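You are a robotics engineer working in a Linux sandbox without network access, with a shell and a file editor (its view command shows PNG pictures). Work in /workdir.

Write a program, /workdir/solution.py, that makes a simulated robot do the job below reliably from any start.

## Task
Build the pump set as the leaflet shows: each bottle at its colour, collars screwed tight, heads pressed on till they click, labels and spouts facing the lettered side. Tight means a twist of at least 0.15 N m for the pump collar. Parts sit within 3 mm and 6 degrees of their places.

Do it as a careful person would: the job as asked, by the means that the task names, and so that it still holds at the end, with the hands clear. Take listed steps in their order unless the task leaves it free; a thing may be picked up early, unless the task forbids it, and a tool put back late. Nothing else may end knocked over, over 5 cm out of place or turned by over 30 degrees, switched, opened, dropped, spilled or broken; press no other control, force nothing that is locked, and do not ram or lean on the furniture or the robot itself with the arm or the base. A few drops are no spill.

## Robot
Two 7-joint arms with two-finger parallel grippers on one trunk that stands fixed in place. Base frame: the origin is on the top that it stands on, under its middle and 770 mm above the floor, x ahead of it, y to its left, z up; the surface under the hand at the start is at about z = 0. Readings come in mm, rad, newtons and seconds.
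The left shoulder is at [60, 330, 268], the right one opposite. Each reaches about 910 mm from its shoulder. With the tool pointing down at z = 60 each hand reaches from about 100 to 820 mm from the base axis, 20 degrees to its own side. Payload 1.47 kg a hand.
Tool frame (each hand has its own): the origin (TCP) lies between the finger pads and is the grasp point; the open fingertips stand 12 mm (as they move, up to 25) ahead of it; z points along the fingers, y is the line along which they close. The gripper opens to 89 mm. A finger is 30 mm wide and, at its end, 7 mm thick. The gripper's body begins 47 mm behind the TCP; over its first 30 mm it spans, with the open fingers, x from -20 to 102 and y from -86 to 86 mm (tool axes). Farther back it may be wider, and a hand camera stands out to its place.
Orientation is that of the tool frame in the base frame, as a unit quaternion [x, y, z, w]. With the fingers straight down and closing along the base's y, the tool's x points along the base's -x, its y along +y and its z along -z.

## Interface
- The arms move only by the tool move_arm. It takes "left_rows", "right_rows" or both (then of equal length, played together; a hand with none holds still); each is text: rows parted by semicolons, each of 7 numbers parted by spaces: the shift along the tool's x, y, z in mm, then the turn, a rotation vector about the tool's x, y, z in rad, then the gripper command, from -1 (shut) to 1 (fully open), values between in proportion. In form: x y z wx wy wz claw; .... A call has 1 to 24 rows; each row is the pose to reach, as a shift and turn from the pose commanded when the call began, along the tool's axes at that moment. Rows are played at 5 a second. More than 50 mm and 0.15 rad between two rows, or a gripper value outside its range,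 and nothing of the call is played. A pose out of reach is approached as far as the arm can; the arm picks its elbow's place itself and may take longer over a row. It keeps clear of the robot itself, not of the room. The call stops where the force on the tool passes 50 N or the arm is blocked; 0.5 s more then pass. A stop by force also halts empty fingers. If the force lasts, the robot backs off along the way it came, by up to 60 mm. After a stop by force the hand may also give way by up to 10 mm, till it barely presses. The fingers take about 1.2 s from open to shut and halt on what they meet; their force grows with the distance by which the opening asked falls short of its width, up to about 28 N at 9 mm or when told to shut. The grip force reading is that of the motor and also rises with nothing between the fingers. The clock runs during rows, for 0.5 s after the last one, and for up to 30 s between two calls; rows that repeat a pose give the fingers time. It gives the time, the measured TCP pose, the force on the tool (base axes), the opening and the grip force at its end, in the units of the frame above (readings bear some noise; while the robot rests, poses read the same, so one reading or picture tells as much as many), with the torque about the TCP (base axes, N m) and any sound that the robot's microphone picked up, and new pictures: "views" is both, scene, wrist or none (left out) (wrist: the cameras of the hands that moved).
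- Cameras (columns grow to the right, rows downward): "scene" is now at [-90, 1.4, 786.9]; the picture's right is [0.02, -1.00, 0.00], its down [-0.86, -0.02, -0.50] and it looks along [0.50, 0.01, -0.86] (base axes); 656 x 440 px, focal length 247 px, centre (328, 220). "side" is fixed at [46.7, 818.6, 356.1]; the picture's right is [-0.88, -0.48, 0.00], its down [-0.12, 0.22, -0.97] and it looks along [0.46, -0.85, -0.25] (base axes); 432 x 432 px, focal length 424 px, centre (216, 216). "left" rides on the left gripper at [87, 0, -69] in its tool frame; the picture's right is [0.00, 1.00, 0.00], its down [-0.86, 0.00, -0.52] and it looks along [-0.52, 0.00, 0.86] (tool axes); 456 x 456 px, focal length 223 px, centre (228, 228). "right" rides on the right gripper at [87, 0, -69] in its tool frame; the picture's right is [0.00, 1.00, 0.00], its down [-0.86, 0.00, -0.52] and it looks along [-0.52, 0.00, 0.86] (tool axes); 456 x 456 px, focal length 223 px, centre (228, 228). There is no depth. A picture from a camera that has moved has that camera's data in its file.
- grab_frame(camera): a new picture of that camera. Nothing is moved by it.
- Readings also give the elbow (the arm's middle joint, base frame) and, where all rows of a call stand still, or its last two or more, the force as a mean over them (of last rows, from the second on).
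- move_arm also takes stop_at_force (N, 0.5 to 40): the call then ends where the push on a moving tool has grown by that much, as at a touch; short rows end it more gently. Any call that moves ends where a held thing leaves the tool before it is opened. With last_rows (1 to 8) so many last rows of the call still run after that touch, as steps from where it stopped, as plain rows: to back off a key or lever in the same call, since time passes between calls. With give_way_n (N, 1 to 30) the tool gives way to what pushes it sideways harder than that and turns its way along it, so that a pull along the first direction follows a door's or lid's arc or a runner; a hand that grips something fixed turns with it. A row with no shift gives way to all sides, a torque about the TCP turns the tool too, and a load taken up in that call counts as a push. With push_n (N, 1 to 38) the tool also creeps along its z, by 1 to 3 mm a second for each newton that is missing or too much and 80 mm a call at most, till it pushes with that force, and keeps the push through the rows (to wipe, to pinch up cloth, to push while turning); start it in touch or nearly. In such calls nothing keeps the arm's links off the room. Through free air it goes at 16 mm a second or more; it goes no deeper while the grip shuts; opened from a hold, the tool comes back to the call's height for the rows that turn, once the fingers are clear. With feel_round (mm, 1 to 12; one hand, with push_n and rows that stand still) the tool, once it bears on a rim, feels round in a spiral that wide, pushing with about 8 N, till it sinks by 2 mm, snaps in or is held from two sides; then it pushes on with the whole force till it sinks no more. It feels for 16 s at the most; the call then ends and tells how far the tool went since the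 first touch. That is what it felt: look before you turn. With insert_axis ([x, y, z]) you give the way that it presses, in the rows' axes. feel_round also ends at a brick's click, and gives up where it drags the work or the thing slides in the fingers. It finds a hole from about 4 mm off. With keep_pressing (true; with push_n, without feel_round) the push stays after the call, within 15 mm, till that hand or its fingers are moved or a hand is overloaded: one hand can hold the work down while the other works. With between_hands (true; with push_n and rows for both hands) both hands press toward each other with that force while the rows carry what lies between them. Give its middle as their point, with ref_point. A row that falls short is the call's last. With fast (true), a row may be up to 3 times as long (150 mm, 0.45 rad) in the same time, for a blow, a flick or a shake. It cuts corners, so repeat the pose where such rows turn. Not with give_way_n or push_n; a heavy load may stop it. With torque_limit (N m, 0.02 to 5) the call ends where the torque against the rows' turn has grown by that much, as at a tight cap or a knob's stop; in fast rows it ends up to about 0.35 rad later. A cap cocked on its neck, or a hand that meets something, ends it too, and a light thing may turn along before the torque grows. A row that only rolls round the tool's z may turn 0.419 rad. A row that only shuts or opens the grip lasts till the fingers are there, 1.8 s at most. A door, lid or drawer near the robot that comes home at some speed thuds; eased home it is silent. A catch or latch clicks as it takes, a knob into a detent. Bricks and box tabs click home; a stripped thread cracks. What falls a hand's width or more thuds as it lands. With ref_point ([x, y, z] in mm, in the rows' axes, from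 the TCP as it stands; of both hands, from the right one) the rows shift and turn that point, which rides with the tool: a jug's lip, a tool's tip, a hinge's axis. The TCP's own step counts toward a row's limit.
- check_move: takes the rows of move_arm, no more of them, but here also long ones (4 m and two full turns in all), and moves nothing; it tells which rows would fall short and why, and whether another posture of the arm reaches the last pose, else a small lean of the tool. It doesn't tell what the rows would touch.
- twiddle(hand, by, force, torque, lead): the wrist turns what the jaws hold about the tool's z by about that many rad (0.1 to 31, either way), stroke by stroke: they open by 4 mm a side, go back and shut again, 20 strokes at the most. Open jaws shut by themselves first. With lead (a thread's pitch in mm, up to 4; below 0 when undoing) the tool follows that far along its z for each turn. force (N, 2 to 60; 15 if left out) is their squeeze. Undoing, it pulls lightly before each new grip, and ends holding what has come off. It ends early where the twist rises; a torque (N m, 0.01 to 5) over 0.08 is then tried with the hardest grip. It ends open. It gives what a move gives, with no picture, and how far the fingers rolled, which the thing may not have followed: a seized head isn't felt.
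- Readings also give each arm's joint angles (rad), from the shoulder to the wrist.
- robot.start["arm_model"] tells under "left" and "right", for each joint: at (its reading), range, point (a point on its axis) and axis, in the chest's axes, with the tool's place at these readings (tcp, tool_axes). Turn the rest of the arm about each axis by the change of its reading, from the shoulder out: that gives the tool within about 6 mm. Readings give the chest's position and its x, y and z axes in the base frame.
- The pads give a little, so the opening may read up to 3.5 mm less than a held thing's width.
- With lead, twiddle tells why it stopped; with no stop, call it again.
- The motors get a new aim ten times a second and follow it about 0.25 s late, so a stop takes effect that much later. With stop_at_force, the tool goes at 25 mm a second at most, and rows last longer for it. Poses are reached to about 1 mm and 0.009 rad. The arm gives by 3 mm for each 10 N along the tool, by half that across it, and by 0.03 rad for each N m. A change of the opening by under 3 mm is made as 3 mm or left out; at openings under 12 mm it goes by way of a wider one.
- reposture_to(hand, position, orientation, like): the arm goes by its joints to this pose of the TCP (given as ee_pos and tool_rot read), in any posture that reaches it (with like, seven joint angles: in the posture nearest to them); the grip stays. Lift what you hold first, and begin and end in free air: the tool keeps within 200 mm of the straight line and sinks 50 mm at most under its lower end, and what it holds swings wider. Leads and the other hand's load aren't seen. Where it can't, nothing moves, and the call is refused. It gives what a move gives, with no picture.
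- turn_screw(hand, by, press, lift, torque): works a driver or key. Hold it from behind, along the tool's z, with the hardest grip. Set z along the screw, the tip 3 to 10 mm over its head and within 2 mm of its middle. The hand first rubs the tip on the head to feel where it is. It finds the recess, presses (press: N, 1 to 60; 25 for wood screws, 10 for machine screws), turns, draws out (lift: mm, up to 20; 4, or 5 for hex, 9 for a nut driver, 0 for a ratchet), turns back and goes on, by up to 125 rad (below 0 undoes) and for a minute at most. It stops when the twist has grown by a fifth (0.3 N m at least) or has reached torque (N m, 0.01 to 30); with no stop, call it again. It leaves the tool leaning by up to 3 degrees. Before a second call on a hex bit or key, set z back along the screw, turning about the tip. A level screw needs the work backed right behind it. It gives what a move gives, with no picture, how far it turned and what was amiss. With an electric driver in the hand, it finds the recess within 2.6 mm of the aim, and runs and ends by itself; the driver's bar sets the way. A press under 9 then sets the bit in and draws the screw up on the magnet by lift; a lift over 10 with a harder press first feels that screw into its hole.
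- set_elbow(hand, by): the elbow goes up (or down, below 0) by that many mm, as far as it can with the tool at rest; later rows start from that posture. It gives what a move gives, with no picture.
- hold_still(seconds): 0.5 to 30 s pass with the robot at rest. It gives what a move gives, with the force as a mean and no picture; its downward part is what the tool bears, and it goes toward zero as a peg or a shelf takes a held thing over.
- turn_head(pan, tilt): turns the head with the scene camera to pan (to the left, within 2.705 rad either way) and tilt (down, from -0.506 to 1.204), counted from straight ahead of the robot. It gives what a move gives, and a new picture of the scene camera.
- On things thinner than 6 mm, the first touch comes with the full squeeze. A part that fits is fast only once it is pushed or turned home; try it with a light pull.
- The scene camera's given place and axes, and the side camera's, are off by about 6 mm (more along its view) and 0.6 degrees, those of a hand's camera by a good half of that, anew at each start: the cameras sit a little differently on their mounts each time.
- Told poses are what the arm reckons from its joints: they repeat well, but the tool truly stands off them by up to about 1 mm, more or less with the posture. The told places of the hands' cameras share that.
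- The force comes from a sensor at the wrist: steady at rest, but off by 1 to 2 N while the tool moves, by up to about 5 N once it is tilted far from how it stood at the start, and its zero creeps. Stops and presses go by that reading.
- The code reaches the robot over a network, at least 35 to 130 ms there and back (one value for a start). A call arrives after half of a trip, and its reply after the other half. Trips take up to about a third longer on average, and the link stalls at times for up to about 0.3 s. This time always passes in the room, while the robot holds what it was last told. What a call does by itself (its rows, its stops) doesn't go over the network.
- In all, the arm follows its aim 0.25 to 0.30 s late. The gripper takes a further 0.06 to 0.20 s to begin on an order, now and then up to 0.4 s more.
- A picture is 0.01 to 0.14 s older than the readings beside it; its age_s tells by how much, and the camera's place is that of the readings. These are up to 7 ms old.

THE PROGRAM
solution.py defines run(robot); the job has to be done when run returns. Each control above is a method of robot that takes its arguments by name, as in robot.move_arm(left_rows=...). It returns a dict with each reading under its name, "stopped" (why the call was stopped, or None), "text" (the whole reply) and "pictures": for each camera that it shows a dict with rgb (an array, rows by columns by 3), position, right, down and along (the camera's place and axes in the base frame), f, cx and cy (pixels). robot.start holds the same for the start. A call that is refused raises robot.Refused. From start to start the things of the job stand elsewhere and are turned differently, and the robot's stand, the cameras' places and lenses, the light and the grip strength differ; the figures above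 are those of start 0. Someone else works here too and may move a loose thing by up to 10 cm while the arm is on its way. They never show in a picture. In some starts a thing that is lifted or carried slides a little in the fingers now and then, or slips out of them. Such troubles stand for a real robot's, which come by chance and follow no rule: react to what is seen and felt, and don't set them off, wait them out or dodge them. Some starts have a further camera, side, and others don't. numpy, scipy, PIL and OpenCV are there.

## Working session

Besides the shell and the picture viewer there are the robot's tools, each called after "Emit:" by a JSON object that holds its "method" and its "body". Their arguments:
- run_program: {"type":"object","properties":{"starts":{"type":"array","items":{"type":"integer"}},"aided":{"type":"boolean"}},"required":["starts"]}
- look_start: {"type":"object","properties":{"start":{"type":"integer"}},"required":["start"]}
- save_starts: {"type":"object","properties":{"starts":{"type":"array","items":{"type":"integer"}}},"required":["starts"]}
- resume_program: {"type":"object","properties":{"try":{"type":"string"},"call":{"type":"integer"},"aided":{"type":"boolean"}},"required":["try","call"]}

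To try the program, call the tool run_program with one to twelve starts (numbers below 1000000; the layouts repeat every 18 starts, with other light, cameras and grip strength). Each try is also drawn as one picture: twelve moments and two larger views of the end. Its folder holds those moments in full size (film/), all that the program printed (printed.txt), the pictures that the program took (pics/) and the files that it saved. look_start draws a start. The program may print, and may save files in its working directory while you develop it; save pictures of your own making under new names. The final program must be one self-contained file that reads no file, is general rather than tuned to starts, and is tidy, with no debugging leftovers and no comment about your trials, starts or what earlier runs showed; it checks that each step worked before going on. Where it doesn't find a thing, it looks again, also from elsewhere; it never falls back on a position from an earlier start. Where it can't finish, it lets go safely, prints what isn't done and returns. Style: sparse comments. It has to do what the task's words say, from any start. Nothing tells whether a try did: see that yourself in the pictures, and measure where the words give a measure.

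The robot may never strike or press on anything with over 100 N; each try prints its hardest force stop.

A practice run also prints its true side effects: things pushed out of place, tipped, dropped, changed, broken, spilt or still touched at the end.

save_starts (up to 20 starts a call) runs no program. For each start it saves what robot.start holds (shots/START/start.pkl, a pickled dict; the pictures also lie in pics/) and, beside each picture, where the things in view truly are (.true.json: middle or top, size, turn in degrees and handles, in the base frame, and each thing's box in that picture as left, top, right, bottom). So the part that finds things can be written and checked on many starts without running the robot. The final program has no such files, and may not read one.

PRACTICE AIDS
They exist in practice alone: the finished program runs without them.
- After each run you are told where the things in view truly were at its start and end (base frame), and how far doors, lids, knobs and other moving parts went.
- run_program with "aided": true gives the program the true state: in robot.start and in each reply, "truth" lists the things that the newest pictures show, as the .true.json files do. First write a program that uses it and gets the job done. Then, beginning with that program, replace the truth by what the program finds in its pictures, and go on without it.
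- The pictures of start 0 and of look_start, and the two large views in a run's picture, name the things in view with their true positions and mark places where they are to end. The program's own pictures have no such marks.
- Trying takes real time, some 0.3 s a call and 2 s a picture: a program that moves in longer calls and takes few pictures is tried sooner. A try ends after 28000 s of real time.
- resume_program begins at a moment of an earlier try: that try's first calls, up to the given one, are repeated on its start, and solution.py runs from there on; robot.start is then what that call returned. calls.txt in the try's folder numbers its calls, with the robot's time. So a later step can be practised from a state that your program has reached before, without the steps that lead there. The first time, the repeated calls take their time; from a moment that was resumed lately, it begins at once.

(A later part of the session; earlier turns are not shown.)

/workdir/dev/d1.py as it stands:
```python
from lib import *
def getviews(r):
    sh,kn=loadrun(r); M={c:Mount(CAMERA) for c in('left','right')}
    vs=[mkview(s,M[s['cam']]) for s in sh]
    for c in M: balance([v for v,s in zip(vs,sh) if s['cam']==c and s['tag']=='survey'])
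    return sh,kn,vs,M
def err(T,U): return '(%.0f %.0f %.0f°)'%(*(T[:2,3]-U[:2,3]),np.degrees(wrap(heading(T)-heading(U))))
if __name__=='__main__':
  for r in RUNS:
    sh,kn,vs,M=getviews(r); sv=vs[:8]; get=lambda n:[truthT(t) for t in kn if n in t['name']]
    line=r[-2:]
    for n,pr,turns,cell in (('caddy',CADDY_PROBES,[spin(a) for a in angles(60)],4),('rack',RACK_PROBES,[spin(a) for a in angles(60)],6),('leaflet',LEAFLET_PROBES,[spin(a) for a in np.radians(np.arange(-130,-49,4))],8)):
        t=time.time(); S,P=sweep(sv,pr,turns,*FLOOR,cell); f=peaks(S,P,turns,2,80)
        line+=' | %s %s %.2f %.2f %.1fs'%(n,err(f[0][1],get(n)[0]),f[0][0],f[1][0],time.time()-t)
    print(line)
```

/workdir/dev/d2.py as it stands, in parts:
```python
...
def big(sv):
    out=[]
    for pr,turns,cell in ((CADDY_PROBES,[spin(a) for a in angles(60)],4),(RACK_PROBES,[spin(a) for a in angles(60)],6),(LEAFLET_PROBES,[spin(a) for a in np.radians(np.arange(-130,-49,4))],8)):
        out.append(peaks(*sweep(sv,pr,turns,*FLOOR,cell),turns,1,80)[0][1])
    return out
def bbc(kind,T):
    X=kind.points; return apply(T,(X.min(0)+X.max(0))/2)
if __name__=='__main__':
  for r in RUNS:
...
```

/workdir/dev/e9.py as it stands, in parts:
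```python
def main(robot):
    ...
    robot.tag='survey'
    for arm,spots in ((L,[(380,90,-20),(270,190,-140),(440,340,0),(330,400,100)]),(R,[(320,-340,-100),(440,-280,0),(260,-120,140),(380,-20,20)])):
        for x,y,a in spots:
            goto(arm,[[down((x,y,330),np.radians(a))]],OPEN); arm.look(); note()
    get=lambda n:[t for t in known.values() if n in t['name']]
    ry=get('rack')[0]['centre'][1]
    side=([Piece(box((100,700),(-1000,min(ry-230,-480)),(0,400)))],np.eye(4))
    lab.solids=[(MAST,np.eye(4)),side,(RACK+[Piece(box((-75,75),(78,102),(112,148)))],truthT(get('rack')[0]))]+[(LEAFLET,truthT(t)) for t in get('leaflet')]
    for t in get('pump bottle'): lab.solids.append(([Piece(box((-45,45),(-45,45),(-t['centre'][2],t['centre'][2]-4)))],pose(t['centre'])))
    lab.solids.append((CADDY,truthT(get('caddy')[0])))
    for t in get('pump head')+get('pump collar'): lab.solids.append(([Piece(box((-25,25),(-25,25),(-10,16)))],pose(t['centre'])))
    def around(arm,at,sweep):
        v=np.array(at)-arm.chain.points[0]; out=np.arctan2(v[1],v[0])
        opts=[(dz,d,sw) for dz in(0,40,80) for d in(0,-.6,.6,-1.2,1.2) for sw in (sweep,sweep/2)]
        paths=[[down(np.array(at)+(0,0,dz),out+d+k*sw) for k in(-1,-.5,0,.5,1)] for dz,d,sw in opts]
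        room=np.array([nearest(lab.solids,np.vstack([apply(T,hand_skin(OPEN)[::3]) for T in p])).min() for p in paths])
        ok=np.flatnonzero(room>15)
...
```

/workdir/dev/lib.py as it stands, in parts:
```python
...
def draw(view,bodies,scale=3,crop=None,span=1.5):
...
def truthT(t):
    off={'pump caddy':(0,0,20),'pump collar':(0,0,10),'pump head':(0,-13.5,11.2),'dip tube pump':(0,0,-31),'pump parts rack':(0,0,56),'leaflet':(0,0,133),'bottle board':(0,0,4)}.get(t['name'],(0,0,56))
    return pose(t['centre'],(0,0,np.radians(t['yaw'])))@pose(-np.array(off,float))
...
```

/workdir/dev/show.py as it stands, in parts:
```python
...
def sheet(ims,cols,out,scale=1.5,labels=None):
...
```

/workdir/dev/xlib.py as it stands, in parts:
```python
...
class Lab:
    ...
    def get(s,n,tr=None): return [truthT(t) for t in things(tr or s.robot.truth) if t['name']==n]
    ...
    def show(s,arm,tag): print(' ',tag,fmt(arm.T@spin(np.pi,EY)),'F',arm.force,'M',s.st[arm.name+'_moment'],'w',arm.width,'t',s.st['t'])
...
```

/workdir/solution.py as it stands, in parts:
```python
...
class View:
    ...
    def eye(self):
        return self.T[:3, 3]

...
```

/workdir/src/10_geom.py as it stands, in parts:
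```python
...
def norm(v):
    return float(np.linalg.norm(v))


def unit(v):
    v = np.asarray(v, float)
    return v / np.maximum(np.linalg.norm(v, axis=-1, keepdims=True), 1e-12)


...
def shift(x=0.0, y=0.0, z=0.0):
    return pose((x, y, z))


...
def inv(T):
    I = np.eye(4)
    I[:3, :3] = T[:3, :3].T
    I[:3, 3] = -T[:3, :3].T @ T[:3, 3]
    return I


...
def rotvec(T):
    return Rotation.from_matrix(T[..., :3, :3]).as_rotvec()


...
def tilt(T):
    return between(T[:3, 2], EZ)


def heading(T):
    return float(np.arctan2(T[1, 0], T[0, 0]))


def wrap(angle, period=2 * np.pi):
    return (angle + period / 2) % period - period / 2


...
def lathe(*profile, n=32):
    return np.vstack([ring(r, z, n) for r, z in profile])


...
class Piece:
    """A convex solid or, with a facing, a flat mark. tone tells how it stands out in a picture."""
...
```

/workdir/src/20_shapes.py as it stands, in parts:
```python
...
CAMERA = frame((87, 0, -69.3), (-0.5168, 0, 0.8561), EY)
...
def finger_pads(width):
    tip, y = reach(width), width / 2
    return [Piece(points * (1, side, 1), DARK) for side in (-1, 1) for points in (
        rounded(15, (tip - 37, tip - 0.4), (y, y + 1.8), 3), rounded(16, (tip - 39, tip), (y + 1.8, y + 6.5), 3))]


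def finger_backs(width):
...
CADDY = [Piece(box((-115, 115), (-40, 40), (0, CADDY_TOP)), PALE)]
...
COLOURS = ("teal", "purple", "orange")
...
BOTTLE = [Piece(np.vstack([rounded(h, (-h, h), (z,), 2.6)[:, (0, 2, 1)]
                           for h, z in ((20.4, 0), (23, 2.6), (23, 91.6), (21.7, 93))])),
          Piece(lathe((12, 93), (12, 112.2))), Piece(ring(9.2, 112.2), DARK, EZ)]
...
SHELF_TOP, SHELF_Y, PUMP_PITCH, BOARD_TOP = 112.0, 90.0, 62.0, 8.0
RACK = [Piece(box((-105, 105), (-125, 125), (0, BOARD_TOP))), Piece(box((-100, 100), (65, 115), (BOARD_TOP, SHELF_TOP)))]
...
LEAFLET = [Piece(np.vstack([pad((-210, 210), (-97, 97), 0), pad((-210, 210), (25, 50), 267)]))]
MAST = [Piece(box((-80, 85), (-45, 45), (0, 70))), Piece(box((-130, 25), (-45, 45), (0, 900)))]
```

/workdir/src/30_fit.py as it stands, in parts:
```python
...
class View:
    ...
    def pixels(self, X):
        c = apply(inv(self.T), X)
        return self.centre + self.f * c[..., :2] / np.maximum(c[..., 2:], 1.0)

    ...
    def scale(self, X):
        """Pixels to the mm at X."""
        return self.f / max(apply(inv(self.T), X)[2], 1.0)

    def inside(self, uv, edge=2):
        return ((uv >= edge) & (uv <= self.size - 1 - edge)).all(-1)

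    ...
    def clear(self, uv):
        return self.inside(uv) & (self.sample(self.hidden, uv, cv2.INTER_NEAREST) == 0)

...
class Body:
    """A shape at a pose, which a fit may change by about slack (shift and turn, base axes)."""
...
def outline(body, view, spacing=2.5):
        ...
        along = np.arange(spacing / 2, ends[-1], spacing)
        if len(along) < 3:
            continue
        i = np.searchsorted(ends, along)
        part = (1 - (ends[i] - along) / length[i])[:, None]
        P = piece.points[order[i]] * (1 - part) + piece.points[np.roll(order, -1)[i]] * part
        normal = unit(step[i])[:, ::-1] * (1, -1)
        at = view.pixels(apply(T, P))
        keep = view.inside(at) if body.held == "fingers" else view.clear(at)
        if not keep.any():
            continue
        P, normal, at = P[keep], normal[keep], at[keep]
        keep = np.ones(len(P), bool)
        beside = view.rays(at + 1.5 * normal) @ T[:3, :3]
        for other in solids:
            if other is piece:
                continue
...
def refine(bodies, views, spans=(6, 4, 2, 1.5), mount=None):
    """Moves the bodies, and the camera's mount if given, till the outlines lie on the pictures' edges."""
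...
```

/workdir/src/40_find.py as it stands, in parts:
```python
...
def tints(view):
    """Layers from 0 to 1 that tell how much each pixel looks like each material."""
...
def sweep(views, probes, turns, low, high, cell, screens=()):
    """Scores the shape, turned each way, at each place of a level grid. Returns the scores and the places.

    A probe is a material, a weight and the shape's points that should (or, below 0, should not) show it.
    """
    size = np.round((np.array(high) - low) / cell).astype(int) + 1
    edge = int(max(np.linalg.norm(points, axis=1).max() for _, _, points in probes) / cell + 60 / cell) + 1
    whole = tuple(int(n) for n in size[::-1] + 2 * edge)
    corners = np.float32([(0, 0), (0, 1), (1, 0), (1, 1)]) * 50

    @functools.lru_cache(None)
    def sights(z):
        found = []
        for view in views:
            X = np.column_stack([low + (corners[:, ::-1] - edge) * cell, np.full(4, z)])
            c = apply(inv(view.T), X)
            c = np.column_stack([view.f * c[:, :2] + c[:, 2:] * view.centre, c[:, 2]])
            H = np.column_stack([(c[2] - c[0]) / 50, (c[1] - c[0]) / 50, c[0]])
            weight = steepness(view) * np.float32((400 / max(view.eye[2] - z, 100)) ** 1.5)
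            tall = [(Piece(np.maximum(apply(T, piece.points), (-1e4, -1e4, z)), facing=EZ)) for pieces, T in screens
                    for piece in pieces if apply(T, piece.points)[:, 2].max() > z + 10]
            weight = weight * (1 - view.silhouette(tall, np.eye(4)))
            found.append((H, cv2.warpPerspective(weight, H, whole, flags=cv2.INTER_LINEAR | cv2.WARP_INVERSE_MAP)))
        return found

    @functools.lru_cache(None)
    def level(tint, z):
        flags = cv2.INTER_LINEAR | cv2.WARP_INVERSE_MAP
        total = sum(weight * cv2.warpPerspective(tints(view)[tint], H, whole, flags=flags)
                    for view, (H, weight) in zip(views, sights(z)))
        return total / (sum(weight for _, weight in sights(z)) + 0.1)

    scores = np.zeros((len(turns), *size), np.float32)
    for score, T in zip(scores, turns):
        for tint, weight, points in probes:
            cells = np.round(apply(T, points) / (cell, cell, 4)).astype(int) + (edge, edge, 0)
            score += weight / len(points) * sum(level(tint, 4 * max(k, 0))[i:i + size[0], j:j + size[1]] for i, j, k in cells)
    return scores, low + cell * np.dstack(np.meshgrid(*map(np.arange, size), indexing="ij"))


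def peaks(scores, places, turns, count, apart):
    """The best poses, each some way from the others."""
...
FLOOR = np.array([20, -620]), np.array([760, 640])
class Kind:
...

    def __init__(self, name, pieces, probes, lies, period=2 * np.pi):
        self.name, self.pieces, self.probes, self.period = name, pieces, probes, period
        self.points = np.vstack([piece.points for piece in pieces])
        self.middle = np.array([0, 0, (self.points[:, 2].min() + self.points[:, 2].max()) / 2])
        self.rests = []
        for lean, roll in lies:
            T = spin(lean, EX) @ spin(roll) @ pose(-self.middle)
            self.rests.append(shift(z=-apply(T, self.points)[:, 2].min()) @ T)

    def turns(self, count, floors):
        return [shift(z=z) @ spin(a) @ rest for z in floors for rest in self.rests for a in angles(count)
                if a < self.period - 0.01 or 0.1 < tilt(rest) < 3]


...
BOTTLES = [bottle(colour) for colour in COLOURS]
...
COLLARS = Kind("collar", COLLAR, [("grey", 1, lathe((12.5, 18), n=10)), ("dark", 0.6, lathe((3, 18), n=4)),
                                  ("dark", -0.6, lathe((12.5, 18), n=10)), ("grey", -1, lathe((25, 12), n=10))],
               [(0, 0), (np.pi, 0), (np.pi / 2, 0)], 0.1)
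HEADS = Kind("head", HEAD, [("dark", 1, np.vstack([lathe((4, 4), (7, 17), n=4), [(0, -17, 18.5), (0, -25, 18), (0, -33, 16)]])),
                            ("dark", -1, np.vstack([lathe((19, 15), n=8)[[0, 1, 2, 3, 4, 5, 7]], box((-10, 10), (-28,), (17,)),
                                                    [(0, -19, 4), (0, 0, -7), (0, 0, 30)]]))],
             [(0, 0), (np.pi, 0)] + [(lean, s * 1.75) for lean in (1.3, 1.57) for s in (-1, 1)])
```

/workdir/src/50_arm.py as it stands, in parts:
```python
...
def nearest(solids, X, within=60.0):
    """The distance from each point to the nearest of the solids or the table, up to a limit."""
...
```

View /workdir/dev/a.png

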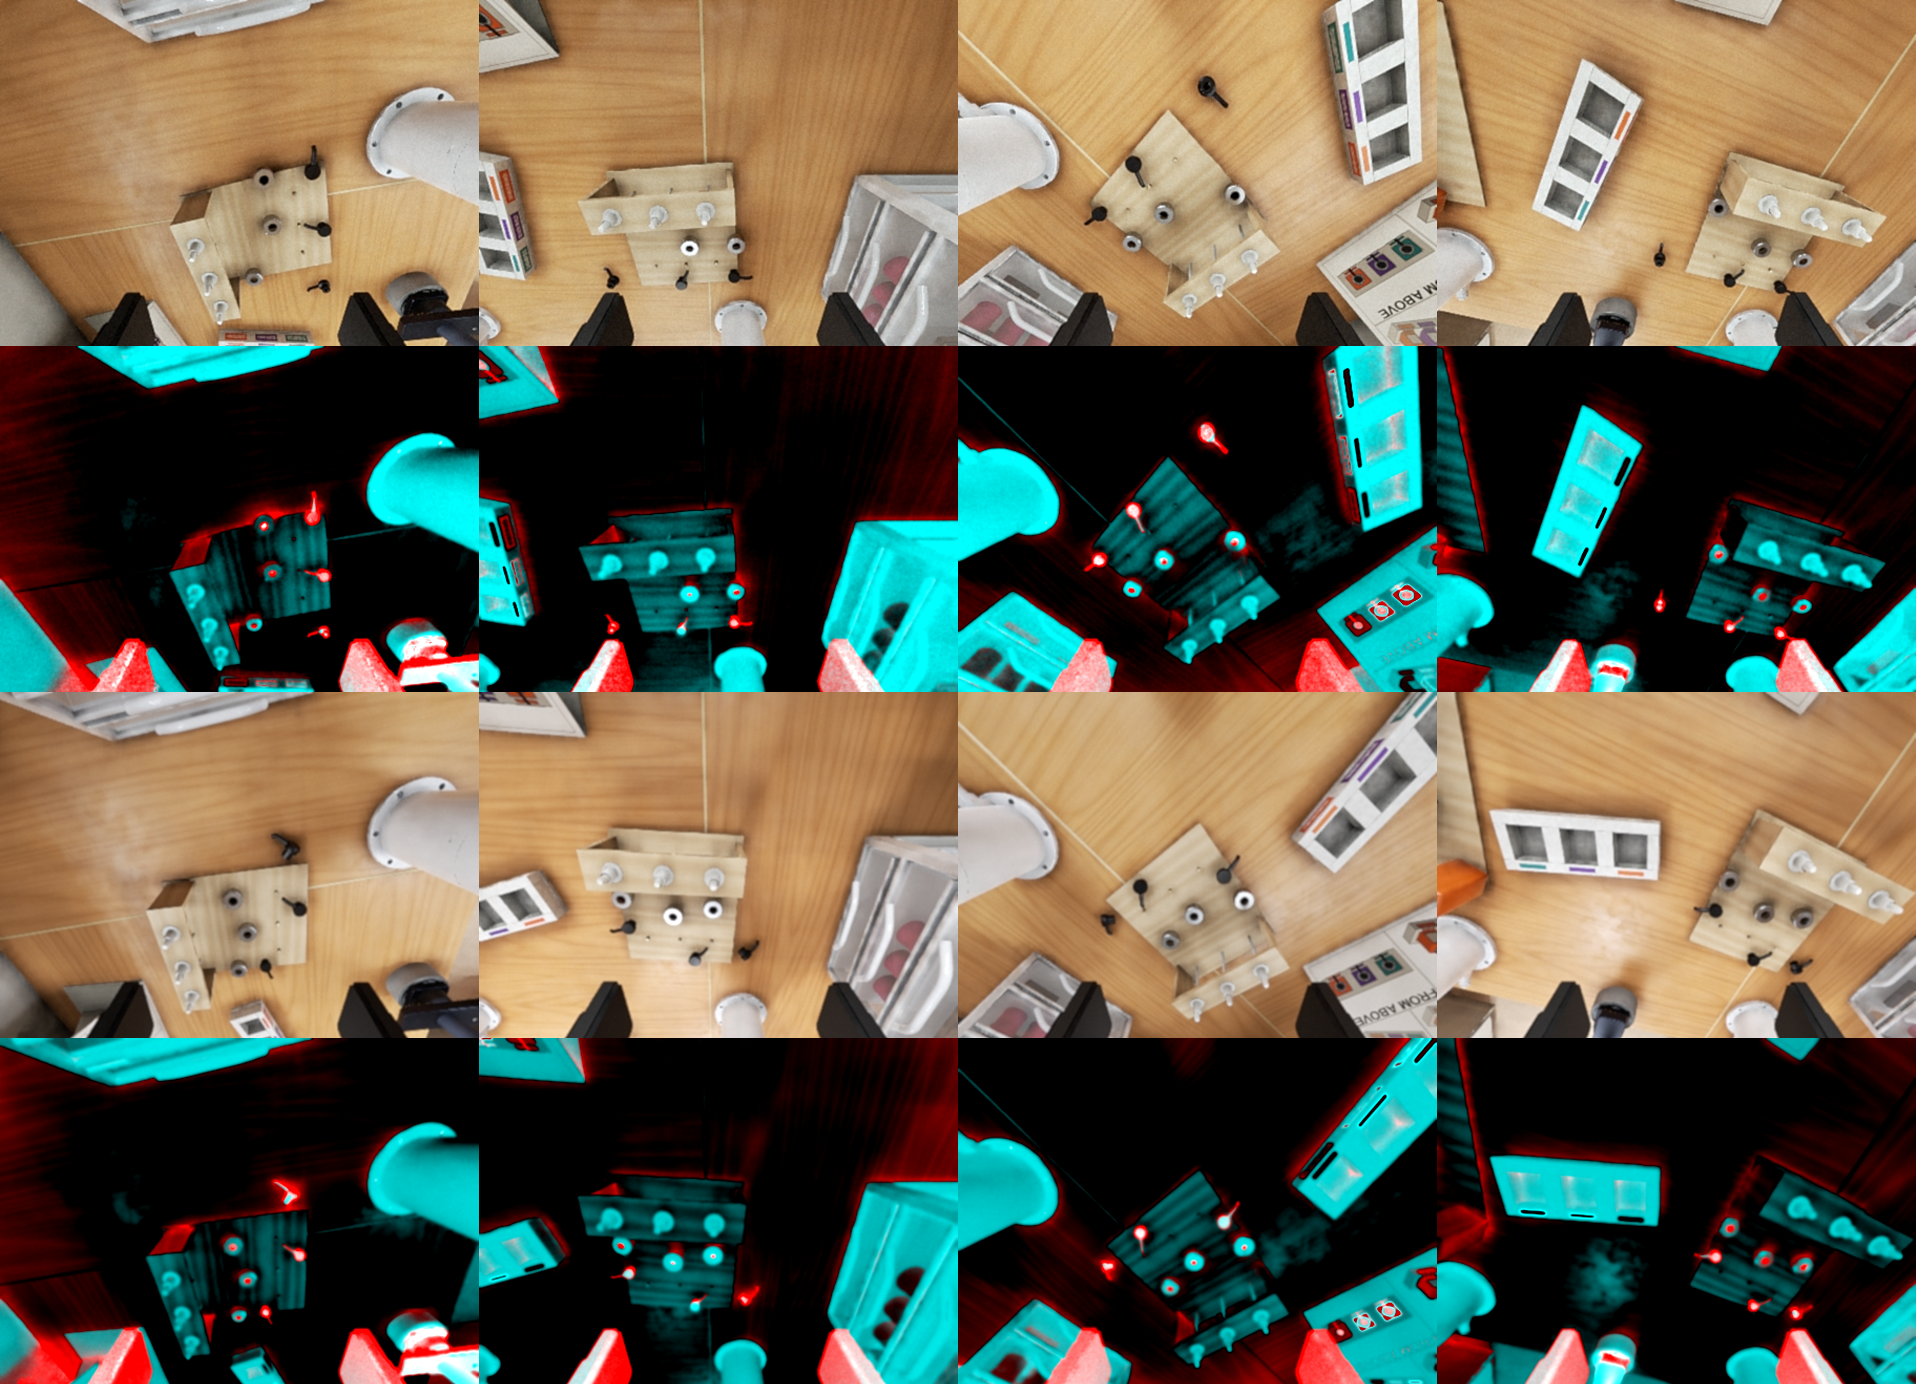

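```bash
cd /workdir && python3 - <<'E'
s=open('src/40_find.py').read()
s=s.replace('''    def level(tint, z):
        flags = cv2.INTER_LINEAR | cv2.WARP_INVERSE_MAP
        total = sum(weight * cv2.warpPerspective(tints(view)[tint], H, whole, flags=flags)
                    for view, (H, weight) in zip(views, sights(z)))
        return total / (sum(weight for _, weight in sights(z)) + 0.1)
''','''    def level(tint, z, unseen):
        total = sum(weight * warp(tints(view)[tint], H) for view, (H, weight) in zip(views, sights(z)))
        return (total + 0.1 * unseen) / (sum(weight for _, weight in sights(z)) + 0.1)
''')
s=s.replace('''found.append((H, cv2.warpPerspective(weight, H, whole, flags=cv2.INTER_LINEAR | cv2.WARP_INVERSE_MAP)))''','''found.append((H, warp(weight, H)))''')
s=s.replace('''    @functools.lru_cache(None)
    def sights(z):''','''    def warp(image, H):
        return cv2.warpPerspective(image, H, whole, flags=cv2.INTER_LINEAR | cv2.WARP_INVERSE_MAP)

    @functools.lru_cache(None)
    def sights(z):''')
s=s.replace('''            score += weight / len(points) * sum(level(tint, 4 * max(k, 0))[i:i + size[0], j:j + size[1]] for i, j, k in cells)''','''            score += weight / len(points) * sum(
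                level(tint, 4 * max(k, 0), 0.6 * (weight < 0))[i:i + size[0], j:j + size[1]] for i, j, k in cells)''')
s+='''

def calibrate(views, caddy):
    """Finds how a hand's camera sits, from the fingers and from the caddy seen from several sides."""
    mount, width = views[0].mount, views[0].width
    fingers = Body(finger_pads(width), shift(0.4, 0, -1.5), (0.3, 0.3, 0.3, 0, 0, 0), held="fingers",
                   screens=[(finger_backs(width), np.eye(4))])
    refine([fingers], views[:1], (10, 8, 6, 4, 2), mount)
    body = Body(CADDY, caddy, (20, 20, 0.7, 0.001, 0.001, 0.1))
    refine([body, fingers], views, (10, 8, 6, 4, 2, 1.5, 1.5), mount)
    return body
'''
open('src/40_find.py','w').write(s)
s=open('src/20_shapes.py').read()
s+='''FEET = [Piece(lathe((66, 0), (66, 10), (50, 40), (50, 130), (62, 260), n=12) + (60, y, 0)) for y in (-330, 330)]
'''
open('src/20_shapes.py','w').write(s)
E
cat > dev/d3.py <<'E'
from d2 import *
def prep(r,verbose=False):
    sh,kn,vs,M=getviews(r); sv=vs[:8]; C,K,Lf=big(sv); line=r[-2:]
    for c in M:
        cv=[v for v,s in zip(vs,sh) if s['cam']==c and s['tag']=='cal']
        b=calibrate(cv,C); m=inv(CAMERA)@M[c].T; U=truthT([t for t in kn if 'caddy' in t['name']][0])
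        sup=[refine([Body(CADDY,b.T,[0]*6)],[v],(1.5,)).support for v in cv]
        line+=' %s d%s %.1f° sup %s m %s %s'%(c[0],(b.T[:3,3]-U[:3,3]).round(1),np.degrees(wrap(heading(b.T)-heading(U))),np.round(sup,2),m[:3,3].round(1),(rotvec(m)*1000).round())
    if verbose: print(line.replace('  ',' ').replace('0.','.'))
    return sh,kn,vs,M,b.T,K,Lf
if __name__=='__main__':
  out=[]
  for r in RUNS:
    sh,kn,vs,M,C,K,Lf=prep(r,True); sv=vs[:8]; get=lambda n:[t for t in kn if n in t['name']]
    scr=[(RACK[1:2],K),(MAST+FEET,np.eye(4)),(LEAFLET,Lf),(CADDY[:1],C)]
    line=r[-2:]; t=time.time()
    for kind,c in zip(BOTTLES,COLOURS):
        turns=kind.turns(24,(4,)); f=peaks(*sweep(sv,kind.probes,turns,*FLOOR,5,scr[:3]),turns,2,90); tr=get(c)[0]
        scr.append((BOTTLE,f[0][1]))
    for kind in (COLLARS,HEADS):
        turns=kind.turns(12,(4,)); S,P=sweep(sv,kind.probes,turns,*FLOOR,3,scr)
        S[:,nearest(scr,np.dstack([P,np.full(P.shape[:2],40)]),30)<8]=-9
        f=peaks(S,P,turns,5,28); trs=get('pump '+kind.name)
        line+=' '+kind.name
        for s,T in f:
            d=min(norm(bbc(kind,T)-tr['centre']) for tr in trs); line+=' %.2f'%s+('*%d'%d if d<20 else '(%d,%d)'%tuple(T[:2,3]))
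    out.append(line.replace('0.','.'))
  print('\n'.join(out))
E
cd dev && python3 d3.py
```

```text
18 l d[.4 .2 .2] -.5° sup [.99 .99 .99] m [-2.6 4.  2.9] [1. 3. 3.] r d[ .7 .2 -.2] -.4° sup [.93 1.  .98] m [ 1.9 -.4 -6. ] [-3. 4. -6.]
19 l d[-.9 -.7 -.2] .2° sup [1. 1. 1.] m [-3.1 3.2 4.4] [ 8. 4. -3.] r d[-.3 .4 .2] .4° sup [.99 .94 1. ] m [-.4 1.  1.8] [ . -. -7.]
20 l d[ .9 -.7 -1.7] .8° sup [.97 .93 1. ] m [-3.8 -.2 -1.5] [ 1. -4. -9.] r d[. .3 .1] .4° sup [1.  .95 .99] m [1.3 2.9 1.1] [-4. -4. -1.]
21 l d[ .7 -.8 2.7] -.8° sup [.95 .84 1. ] m [.9 2.1 6.7] [-6. 5. 19.] r d[-.2 .3 .7] .1° sup [.99 1.  .99] m [-.4 -.3 4.7] [-1. 4. 1.]
22 l d[-.2 .4 1.9] 1.3° sup [.9 .95 1. ] m [-2.5 .5 6.3] [ -4.  3. -14.] r d[.1 .1 . ] .5° sup [.99 1.  1. ] m [-.2 1.2 -.4] [ . -1. -3.]
23 l d[-.1 -.6 -.2] .4° sup [.99 .98 .96] m [-.7 -.1 4.5] [ 3. -2. 4.] r d[ .2 -.7 -.1] .3° sup [.97 .97 1. ] m [ .5 .8 -2.5] [ 7. 4. -1.]
24 l d[ .2 -.7 .3] -.4° sup [1. 1. 1.] m [ 1.4 -2.6 1.8] [ 3. -9. .] r d[ .1 -.3 -.4] -.5° sup [1. 1. 1.] m [ .1 -.3 .5] [ 4. 3. -1.]
25 l d[ .5 -1.1 .6] -.6° sup [.87 1.  .94] m [-1.5 2.1 3.6] [1. . .] r d[.7 . .5] -.5° sup [.96 .92 .98] m [-2.3 -1.9 5.5] [ 4. -6. 1.]
26 l d[.6 . .1] .2° sup [.97 .96 1. ] m [-.5 -1.  2.8] [ 3. -. -1.] r d[ .1 .4 -.2] .2° sup [.96 .95 1. ] m [-.3 2.9 2.1] [ 4. 4. -1.]
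27 l d[-.7 .1 -.3] .2° sup [.89 .91 1. ] m [-.8 -1.2 -.4] [-. 5. 3.] r d[-.4 -.4 -.1] .3° sup [.99 .98 1. ] m [-2.2 3. -3.2] [-6. 1. 2.]
28 l d[.6 .5 .5] -.4° sup [.99 1.  .94] m [ 3.4 -.4 .5] [-3. 4. -4.] r d[-.8 1.  .5] -.3° sup [.99 .97 1. ] m [-.8 .4 1.6] [-8. . -3.]
29 l d[ .2 .4 -.1] -.1° sup [1.  .92 .87] m [ 2.6 .3 -.5] [-4. -4. -6.] r d[.3 .5 .1] -.2° sup [.93 .94 1. ] m [ 3. -.2 -1.5] [ 5. -1. .]
30 l d[ .1 .3 -. ] -.2° sup [.89 1.  1. ] m [-1.5 -.7 1. ] [ 6. -3. -1.] r d[-. -.3 . ] -.3° sup [.92 .99 1. ] m [-2.2 -.6 6.2] [ 2. -6. -1.]
31 l d[-.6 .2 -.1] .1° sup [.99 1.  .92] m [ 1.4 -1.7 4.6] [4. . .] r d[-.4 .2 -.3] .1° sup [.99 .96 .98] m [-.9 2.3 -1.1] [3. 2. .]
32 l d[ .4 -.5 .3] -.2° sup [.99 .95 .98] m [-1.9 -1.6 -. ] [-7. -6. -.] r d[-.5 -.3 .2] -.1° sup [.99 .99 .99] m [ .3 -1.6 4.2] [-. 2. 1.]
33 l d[.5 .3 .2] -.1° sup [.99 .97 .98] m [2.7 .4 2.4] [-2. 3. -.] r d[-.3 .2 .1] -.3° sup [.94 1.  1. ] m [-2.  1.7 -1.4] [-. -2. 3.]
34 l d[ .2 -.5 .1] .4° sup [.89 .94 1. ] m [ .6 .2 -1.1] [1. 3. .] r d[-. -.1 -.1] .5° sup [1.  1.  .99] m [1.1 1. 1.1] [-2. 1. 1.]
35 l d[-.2 -.5 .1] -.4° sup [1.  .99 1. ] m [ 3.2 -1.8 2.4] [-2. 3. -3.] r d[-.7 -.3 . ] -.4° sup [.94 1.  1. ] m [-1.9 .4 4.8] [-4. -5. -3.]
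18 collar 1.21*3 1.19*4 1.14*4 .53(221,-490) .50(449,-490) head .67*5 .66*3 .50*5 .29*4 .29(320,380)
19 collar 1.30*4 1.23*4 1.21*4 .50(319,118) .50(438,97) head .59*3 .54*4 .52*5 .33*6 .31*6
20 collar 1.16*5 .97*2 .87*4 .58(468,276) .52(490,-16) head .62*3 .60*3 .48*6 .29(308,-314) .26*9
21 collar 1.10*3 .93*4 .60*4 .52(572,-88) .52(487,250) head .50*3 .49*5 .44*4 .32*3 .28(350,-356)
22 collar 1.17*4 1.14*4 1.12*4 .61(445,0) .60(555,189) head .68*3 .55*3 .41*8 .32*4 .29(400,-176)
23 collar 1.18*4 1.11*3 1.01*4 .55(468,52) .53(468,18) head .64*3 .62*4 .49*4 .32(428,-233) .27*3
24 collar 1.25*2 1.14*4 1.00*4 .72(484,-86) .71(481,-47) head .52*5 .52*3 .45*4 .34(332,-200) .31*5
25 collar 1.12*4 1.10*4 .96*4 .56(191,-69) .51(224,-484) head .62*3 .53*4 .51*3 .32(466,385) .28*5
26 collar 1.24*4 1.11*4 .91*4 .75(486,-2) .63(486,27) head .61*4 .60*5 .58*4 .28*3 .27*3
27 collar 1.21*4 1.01*4 .94*4 .47(538,-158) .44(297,-458) head .65*4 .44*7 .42*4 .29*6 .28*14
28 collar 1.23*3 1.06*4 .93*5 .65(355,-7) .56(223,-203) head .66*4 .63*4 .44*4 .30*4 .28(407,-257)
29 collar 1.21*4 1.10*4 .97*4 .55(538,256) .52(221,-490) head .56*4 .45*8 .43*4 .35*4 .32(431,-221)
30 collar 1.02*4 1.01*4 .94*4 .47(311,-113) .46(236,-230) head .51*4 .47*4 .29*16 .23(418,-307) .23*4
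31 collar 1.10*5 1.02*4 1.00*5 .67(448,172) .65(451,229) head .63*3 .58*4 .57*4 .30*3 .29*4
32 collar 1.17*4 1.08*4 .99*5 .58(251,342) .54(284,-179) head .51(281,-185) .49*4 .44*5 .33*7 .31(239,319)
33 collar 1.18*4 1.09*4 .92*4 .67(475,123) .58(611,-18) head .52*3 .50*6 .46*6 .31(407,-224) .31*4
34 collar 1.16*4 1.09*4 1.03*4 .71(215,-439) .66(449,-439) head .67*3 .66*4 .60*5 .35*6 .32*5
35 collar 1.22*4 1.08*4 1.04*4 .67(176,-439) .60(386,-439) head .62*4 .60*4 .59*3 .31(332,-227) .27*6
```

```bash
cd /workdir/dev && cat > v2.py <<'E'
from d3 import *
ims=[]
for k in (3,4):
    sh,kn,vs,M=getviews(RUNS[k]); C=big(vs[:8])[0]
    cv=[v for v,s in zip(vs,sh) if s['cam']=='left' and s['tag']=='cal']
    b=calibrate(cv,C); w=cv[0].width
    f=Body(finger_pads(w), shift(0.4, 0, -1.5), held="fingers",screens=[(finger_backs(w), np.eye(4))])
    for v in cv: print(w,v.carrier[:3,3],heading(v.carrier),tilt(v.carrier))
    ims+=[draw(v,[b,f],1.4) for v in cv]
sheet(ims,3,'a.png',1)
E
python3 v2.py
```

```text
88.7 [276.3  50.7 150.4] -3.014151000792481 3.136722679219827
88.7 [275.7  50.9 149.6] -0.9058199919497741 3.1351505594538414
88.7 [276.4  50.2 150.1] 1.1819694666413094 3.1382353016344666
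88.8 [352.8  42.8 151.1] -2.8762917143679956 3.136368300208322
88.8 [351.9  43.6 149.3] -0.7780411705782335 3.139760397487844
88.8 [352.   43.  149.4] 1.3281656178487513 3.13906306142536
```

View /workdir/dev/a.png

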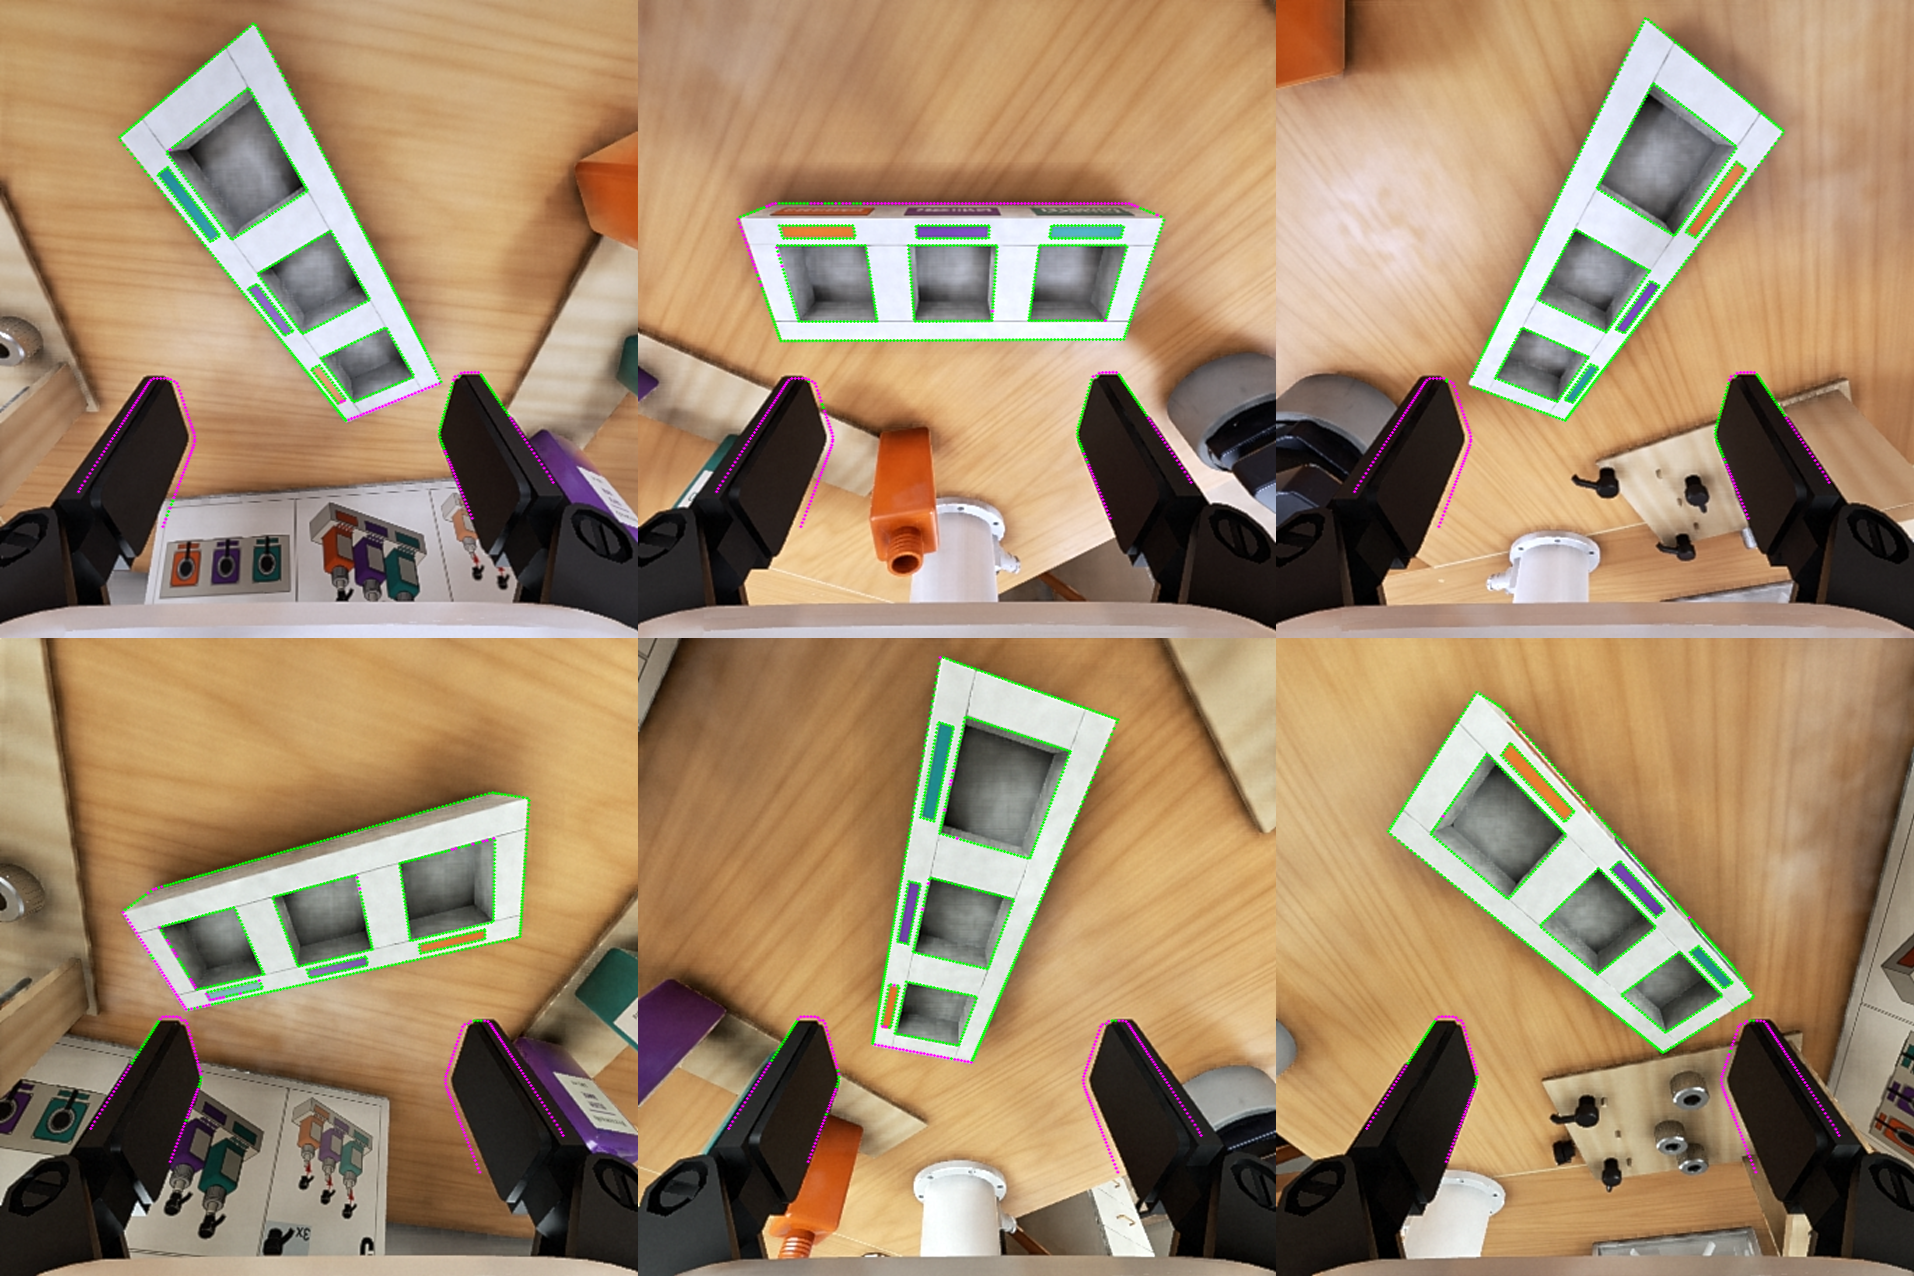

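```bash
cd /workdir/dev && cat > d4.py <<'E'
from d2 import *
res=[]
for r in RUNS:
    sh,kn,vs,M=getviews(r); sv=vs[:8]; C,K,Lf=big(sv); line=r[-2:]
    U=truthT([t for t in kn if 'caddy' in t['name']][0])
    for c in M:
        cv=[v for v,s in zip(vs,sh) if s['cam']==c and s['tag']=='cal']; more=[v for v,s in zip(vs,sh) if s['cam']==c and s['tag']=='survey']
        b=Body(CADDY,C,(20,20,.7,.001,.001,.1)); refine([b],cv,(10,8,6,4,2),M[c]); refine([b],cv+more,(3,2,1.5,1.5),M[c]); m=inv(CAMERA)@M[c].T
        w=cv[0].width
        f=Body(finger_pads(w), shift(0.4, 0, -1.5),(3,3,3,0,0,.03), held="fingers",screens=[(finger_backs(w), np.eye(4))]); refine([f],cv+more,(3,2,1.5,1.5))
        line+=' %s d%s %.1f° %.2f m %s %s f %s %.0f %.2f'%(c[0],(b.T[:3,3]-U[:3,3]).round(1),np.degrees(wrap(heading(b.T)-heading(U))),b.support,m[:3,3].round(1),(rotvec(m)*1000).round(),f.T[:3,3].round(1),rotvec(f.T)[2]*1000,f.support)
        res.append([*f.T[:3,3],rotvec(f.T)[2]*1000,*m[:3,3],*rotvec(m)*1000,np.degrees(wrap(heading(b.T)-heading(U)))])
    print(line.replace('  ',' ').replace('0.','.'))
res=np.array(res); print(res.mean(0).round(2)); print(res.std(0).round(2))
E
python3 d4.py | tail -12
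```

```text
26 l d[ .5 -.  .2] .1° .95 m [ . -2.1 2.7] [-3. -3. -.] f [ .9 . -1.5] 0 .73 r d[ .1 .4 -. ] .3° .94 m [.1 2.5 1.9] [ 2. 2. -4.] f [ .5 -. -1.7] -3 .76
27 l d[-.7 .1 .1] .2° .93 m [-.7 -1. -.6] [-. 4. 2.] f [ .4 -.1 -1.8] -1 .75 r d[-.4 -.3 -.2] .3° .97 m [-2.5 2.7 -3.1] [-7. 2. 3.] f [ .7 -. -1.3] 1 .75
28 l d[.6 .5 .1] -.3° .97 m [ 3.1 -.7 .8] [-3. 5. -4.] f [ .4 -.1 -1. ] 0 .75 r d[-.8 1.  .1] -.1° .95 m [-.2 .1 2. ] [-8. -2. -7.] f [ .4 .3 -.9] -5 .76
29 l d[ .2 .4 -. ] -.2° .93 m [ 2.3 .3 -.4] [-4. -3. -3.] f [ .5 -.2 -1.5] 3 .75 r d[ .3 .4 -.1] -.1° .92 m [ 2.9 -.2 -1.6] [ 4. -1. -1.] f [ .7 .1 -1.6] -2 .74
30 l d[-.  .3 .1] .1° .98 m [-1.2 .  .9] [ 9. -4. -7.] f [-.  .2 -1.7] -6 .75 r d[-. -.3 .3] -.2° .95 m [-2.6 -.6 5.9] [ 1. -4. -3.] f [ 1. -.1 -1.8] -2 .63
31 l d[-.6 .2 .3] .5° .95 m [ 1.6 -1.5 4.3] [ 4. . -6.] f [ .5 .3 -2. ] -9 .73 r d[-.4 .2 -.1] .0° .91 m [-1.  2.3 -1.3] [3. 3. 2.] f [ .6 . -1.7] 3 .75
32 l d[ .4 -.5 .2] -.2° .96 m [-2.2 -1.7 .2] [-7. -4. -1.] f [ .5 -.1 -1.2] 0 .74 r d[-.5 -.4 .3] -.2° .96 m [ .4 -1.8 3.9] [-1. 2. 1.] f [ .7 . -1.7] 0 .73
33 l d[.5 .3 .1] -.3° .97 m [3. .2 2.4] [-3. 1. 2.] f [ .6 -. -1.5] 2 .75 r d[-.3 .2 -.2] -.3° .94 m [-2.  1.4 -1.2] [-1. -2. 2.] f [ .6 -.1 -1.1] -1 .75
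34 l d[ .2 -.5 -. ] .4° .96 m [ .5 -.2 -1. ] [-1. 3. -1.] f [ .6 . -1.4] -1 .73 r d[-. -.1 -.1] .4° .97 m [1.3 .6 1.2] [-4. . 2.] f [ .5 -.1 -1.3] 1 .75
35 l d[-.2 -.5 .2] -.6° .99 m [ 3.5 -1.6 2.3] [-2. 1. .] f [ .5 . -1.7] 3 .73 r d[-.7 -.3 .2] -.5° .96 m [-1.6 .4 4.7] [-4. -6. -1.] f [ .7 . -1.7] 0 .75
[ 0.59 -0.   -1.46 -0.73 -0.15  0.33  1.68  0.12 -0.23 -0.67 -0.02]
[0.22 0.15 0.32 2.71 1.99 1.64 3.17 4.19 3.55 3.4  0.36]
```

```bash
cd /workdir && python3 - <<'E'
s=open('src/40_find.py').read()
a=s.index('def calibrate(')
s=s[:a]+'''def calibrate(near, far, caddy):
    """Finds how a hand's camera sits on it, from the caddy seen from several sides."""
    body = Body(CADDY, caddy, (20, 20, 0.7, 0.001, 0.001, 0.1))
    refine([body], near, (10, 8, 6, 4, 2), near[0].mount)
    return refine([body], near + far, (3, 2, 1.5, 1.5), near[0].mount)


def identify(kind, views, near, screens, within=16):
    """Fits the part near a place in the likeliest ways it may lie there. Returns the fits, the best first."""
    turns = kind.turns(24, (0, BOARD_TOP))
    scores, places = sweep(views, kind.probes, turns, near[:2] - within, near[:2] + within, 2, screens)
    scores, places, guesses = scores.reshape(len(turns), -1), places.reshape(-1, 2), []
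    for k in np.argsort(-scores.max(1)):
        T = shift(*places[scores[k].argmax()]) @ turns[k]
        if all(kind.apart(T, other) > 0.6 for other in guesses):
            guesses.append(T)
        if len(guesses) == kind.guesses:
            break
    fits = [refine([Body(kind.pieces, T, (6, 6, 4, 0.25, 0.25, 0.3), kind.middle, screens=screens)], views, (5, 4, 3, 2, 1.5))
            for T in guesses]
    return sorted(fits, key=lambda fit: -fit.support)
'''
s=s.replace('''    def __init__(self, name, pieces, probes, lies, period=2 * np.pi):
        self.name, self.pieces, self.probes, self.period = name, pieces, probes, period
''','''    def __init__(self, name, pieces, probes, lies, period=2 * np.pi, guesses=3):
        self.name, self.pieces, self.probes, self.period, self.guesses = name, pieces, probes, period, guesses
''')
s=s.replace('''    def turns(self''','''    def apart(self, A, B):
        """The angle between two poses, leaving out turns that the shape doesn't show."""
        D = inv(A) @ B
        return np.hypot(tilt(D), wrap(np.arctan2(D[1, 0] - D[0, 1], D[0, 0] + D[1, 1]), self.period))

    def turns(self''')
s=s.replace('''for s in (-1, 1)])''','''for s in (-1, 1)], guesses=7)''')
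open('src/40_find.py','w').write(s)
s=open('src/30_fit.py').read()
s=s.replace('''view.inside(at) if body.held == "fingers" else view.clear(at)''','''view.inside(at) if body.held else view.clear(at)''')
open('src/30_fit.py','w').write(s)
E
cat > dev/d5.py <<'E'
from d2 import *
def prep(r):
    sh,kn,vs,M=getviews(r); sv=vs[:8]; C,K,Lf=big(sv)
    for c in M:
        b=calibrate([v for v,s in zip(vs,sh) if s['cam']==c and s['tag']=='cal'],[v for v,s in zip(vs,sh) if s['cam']==c and s['tag']=='survey'],C)
    return sh,kn,vs,M,b.T,K,Lf
def good(vs,X,n=5):
    c=[v for v in vs if v.clear(v.pixels(X)) and unit(v.eye-X)[2]>.5]
    return sorted(c,key=lambda v:norm(v.eye-X))[:n]
def desc(kind,b,tr):
    return '[%.2f d%.1f t%d y%d]'%(b.support,norm(bbc(kind,b.T)-tr['centre']),np.degrees(tilt(b.T)),np.degrees(wrap(heading(b.T)-np.radians(tr['yaw']),kind.period)))
if __name__=='__main__':
  which=sys.argv[1]; tags=sys.argv[2].split(','); ims=[]; labels=[]
  for r in RUNS:
    sh,kn,vs,M,C,K,Lf=prep(r); get=lambda n:[t for t in kn if n in t['name']]
    scr=[(RACK[1:2],K),(MAST+FEET,np.eye(4)),(LEAFLET,Lf),(CADDY[:1],C)]
    use=[v for v,s in zip(vs,sh) if s['tag'] in tags]
    for kind in {'h':[HEADS],'c':[COLLARS],'b':BOTTLES}[which]:
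        for tr in get(kind.name.replace(' bottle',' pump bottle') if which=='b' else 'pump '+kind.name):
            X=np.array(tr['centre']); t=time.time()
            g=good(use,X); f=identify(kind,g,X+(3,-3,0),scr,20)
            alt=[b for b in f if kind.apart(b.T,f[0].T)>.5]
            bad=norm(bbc(kind,f[0].T)-X)>2.5 or abs(np.degrees(tilt(f[0].T))-tr['tilt'])>8 or f[0].support<.7 or (alt and alt[0].support>f[0].support-.06)
            if bad or tr['tilt']>5: print(r[-2:],'BAD' if bad else '   ',X.astype(int),tr['tilt'],len(g),desc(kind,f[0],tr),desc(kind,alt[0],tr) if alt else '','%.1fs'%(time.time()-t))
            if bad and len(ims)<32:
                for v in g[:2]: 
                    c=(150 if which=='b' else 70)*v.scale(X); ims.append(cv2.resize(draw(v,f[:1],230/c,c),(230,230))); labels.append(r[-2:])
  if ims: sheet(ims,8,'a.png',1,labels)
E
cd dev && python3 d5.py h survey,cal,close
```

```text
18     [ 264 -353   11] 180 5 [0.90 d1.1 t179 y0] [0.56 d12.3 t178 y51] 0.4s
19     [ 202 -188   11] 180 5 [0.94 d0.7 t179 y0] [0.58 d23.8 t179 y-116] 0.4s
20     [ 134 -119   11] 180 5 [0.90 d0.8 t178 y0] [0.35 d3.7 t3 y178] 0.4s
21 BAD [ 282 -235   19] 0 5 [0.50 d1.9 t1 y6] [0.47 d26.5 t7 y136] 0.4s
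22 BAD [ 277 -164   19] 0 5 [0.55 d18.6 t1 y86] [0.48 d1.6 t5 y4] 0.5s
22 BAD [ 240 -258    8] 75 5 [0.45 d8.6 t168 y-135] [0.31 d9.4 t170 y-89] 0.4s
23 BAD [ 272 -212   19] 0 5 [0.67 d1.8 t1 y7] [0.65 d17.0 t0 y80] 0.4s
25     [201 -47  11] 180 5 [0.82 d1.6 t178 y0] [0.36 d4.8 t3 y-175] 0.5s
27     [ 270 -148   11] 180 5 [0.85 d0.8 t177 y0] [0.56 d4.3 t5 y-179] 0.5s
27 BAD [ 263 -452    9] 90 4 [0.68 d3.6 t14 y-87] [0.54 d5.8 t159 y93] 0.3s
28     [ 196 -335   11] 180 3 [0.94 d1.4 t177 y1] [0.62 d12.2 t178 y49] 0.2s
29 BAD [ 236 -115    8] 75 5 [0.46 d6.3 t171 y142] [0.31 d19.9 t174 y34] 0.5s
30 BAD [ 254 -337    8] 75 5 [0.41 d6.1 t178 y-144] [0.32 d7.4 t5 y37] 0.4s
32     [ 213 -251   10] 24 5 [0.83 d0.6 t22 y0] [0.47 d17.3 t15 y-93] 0.4s
33 BAD [226 -59   9] 90 5 [0.41 d2.8 t7 y-94] [0.35 d5.7 t175 y98] 0.5s
```

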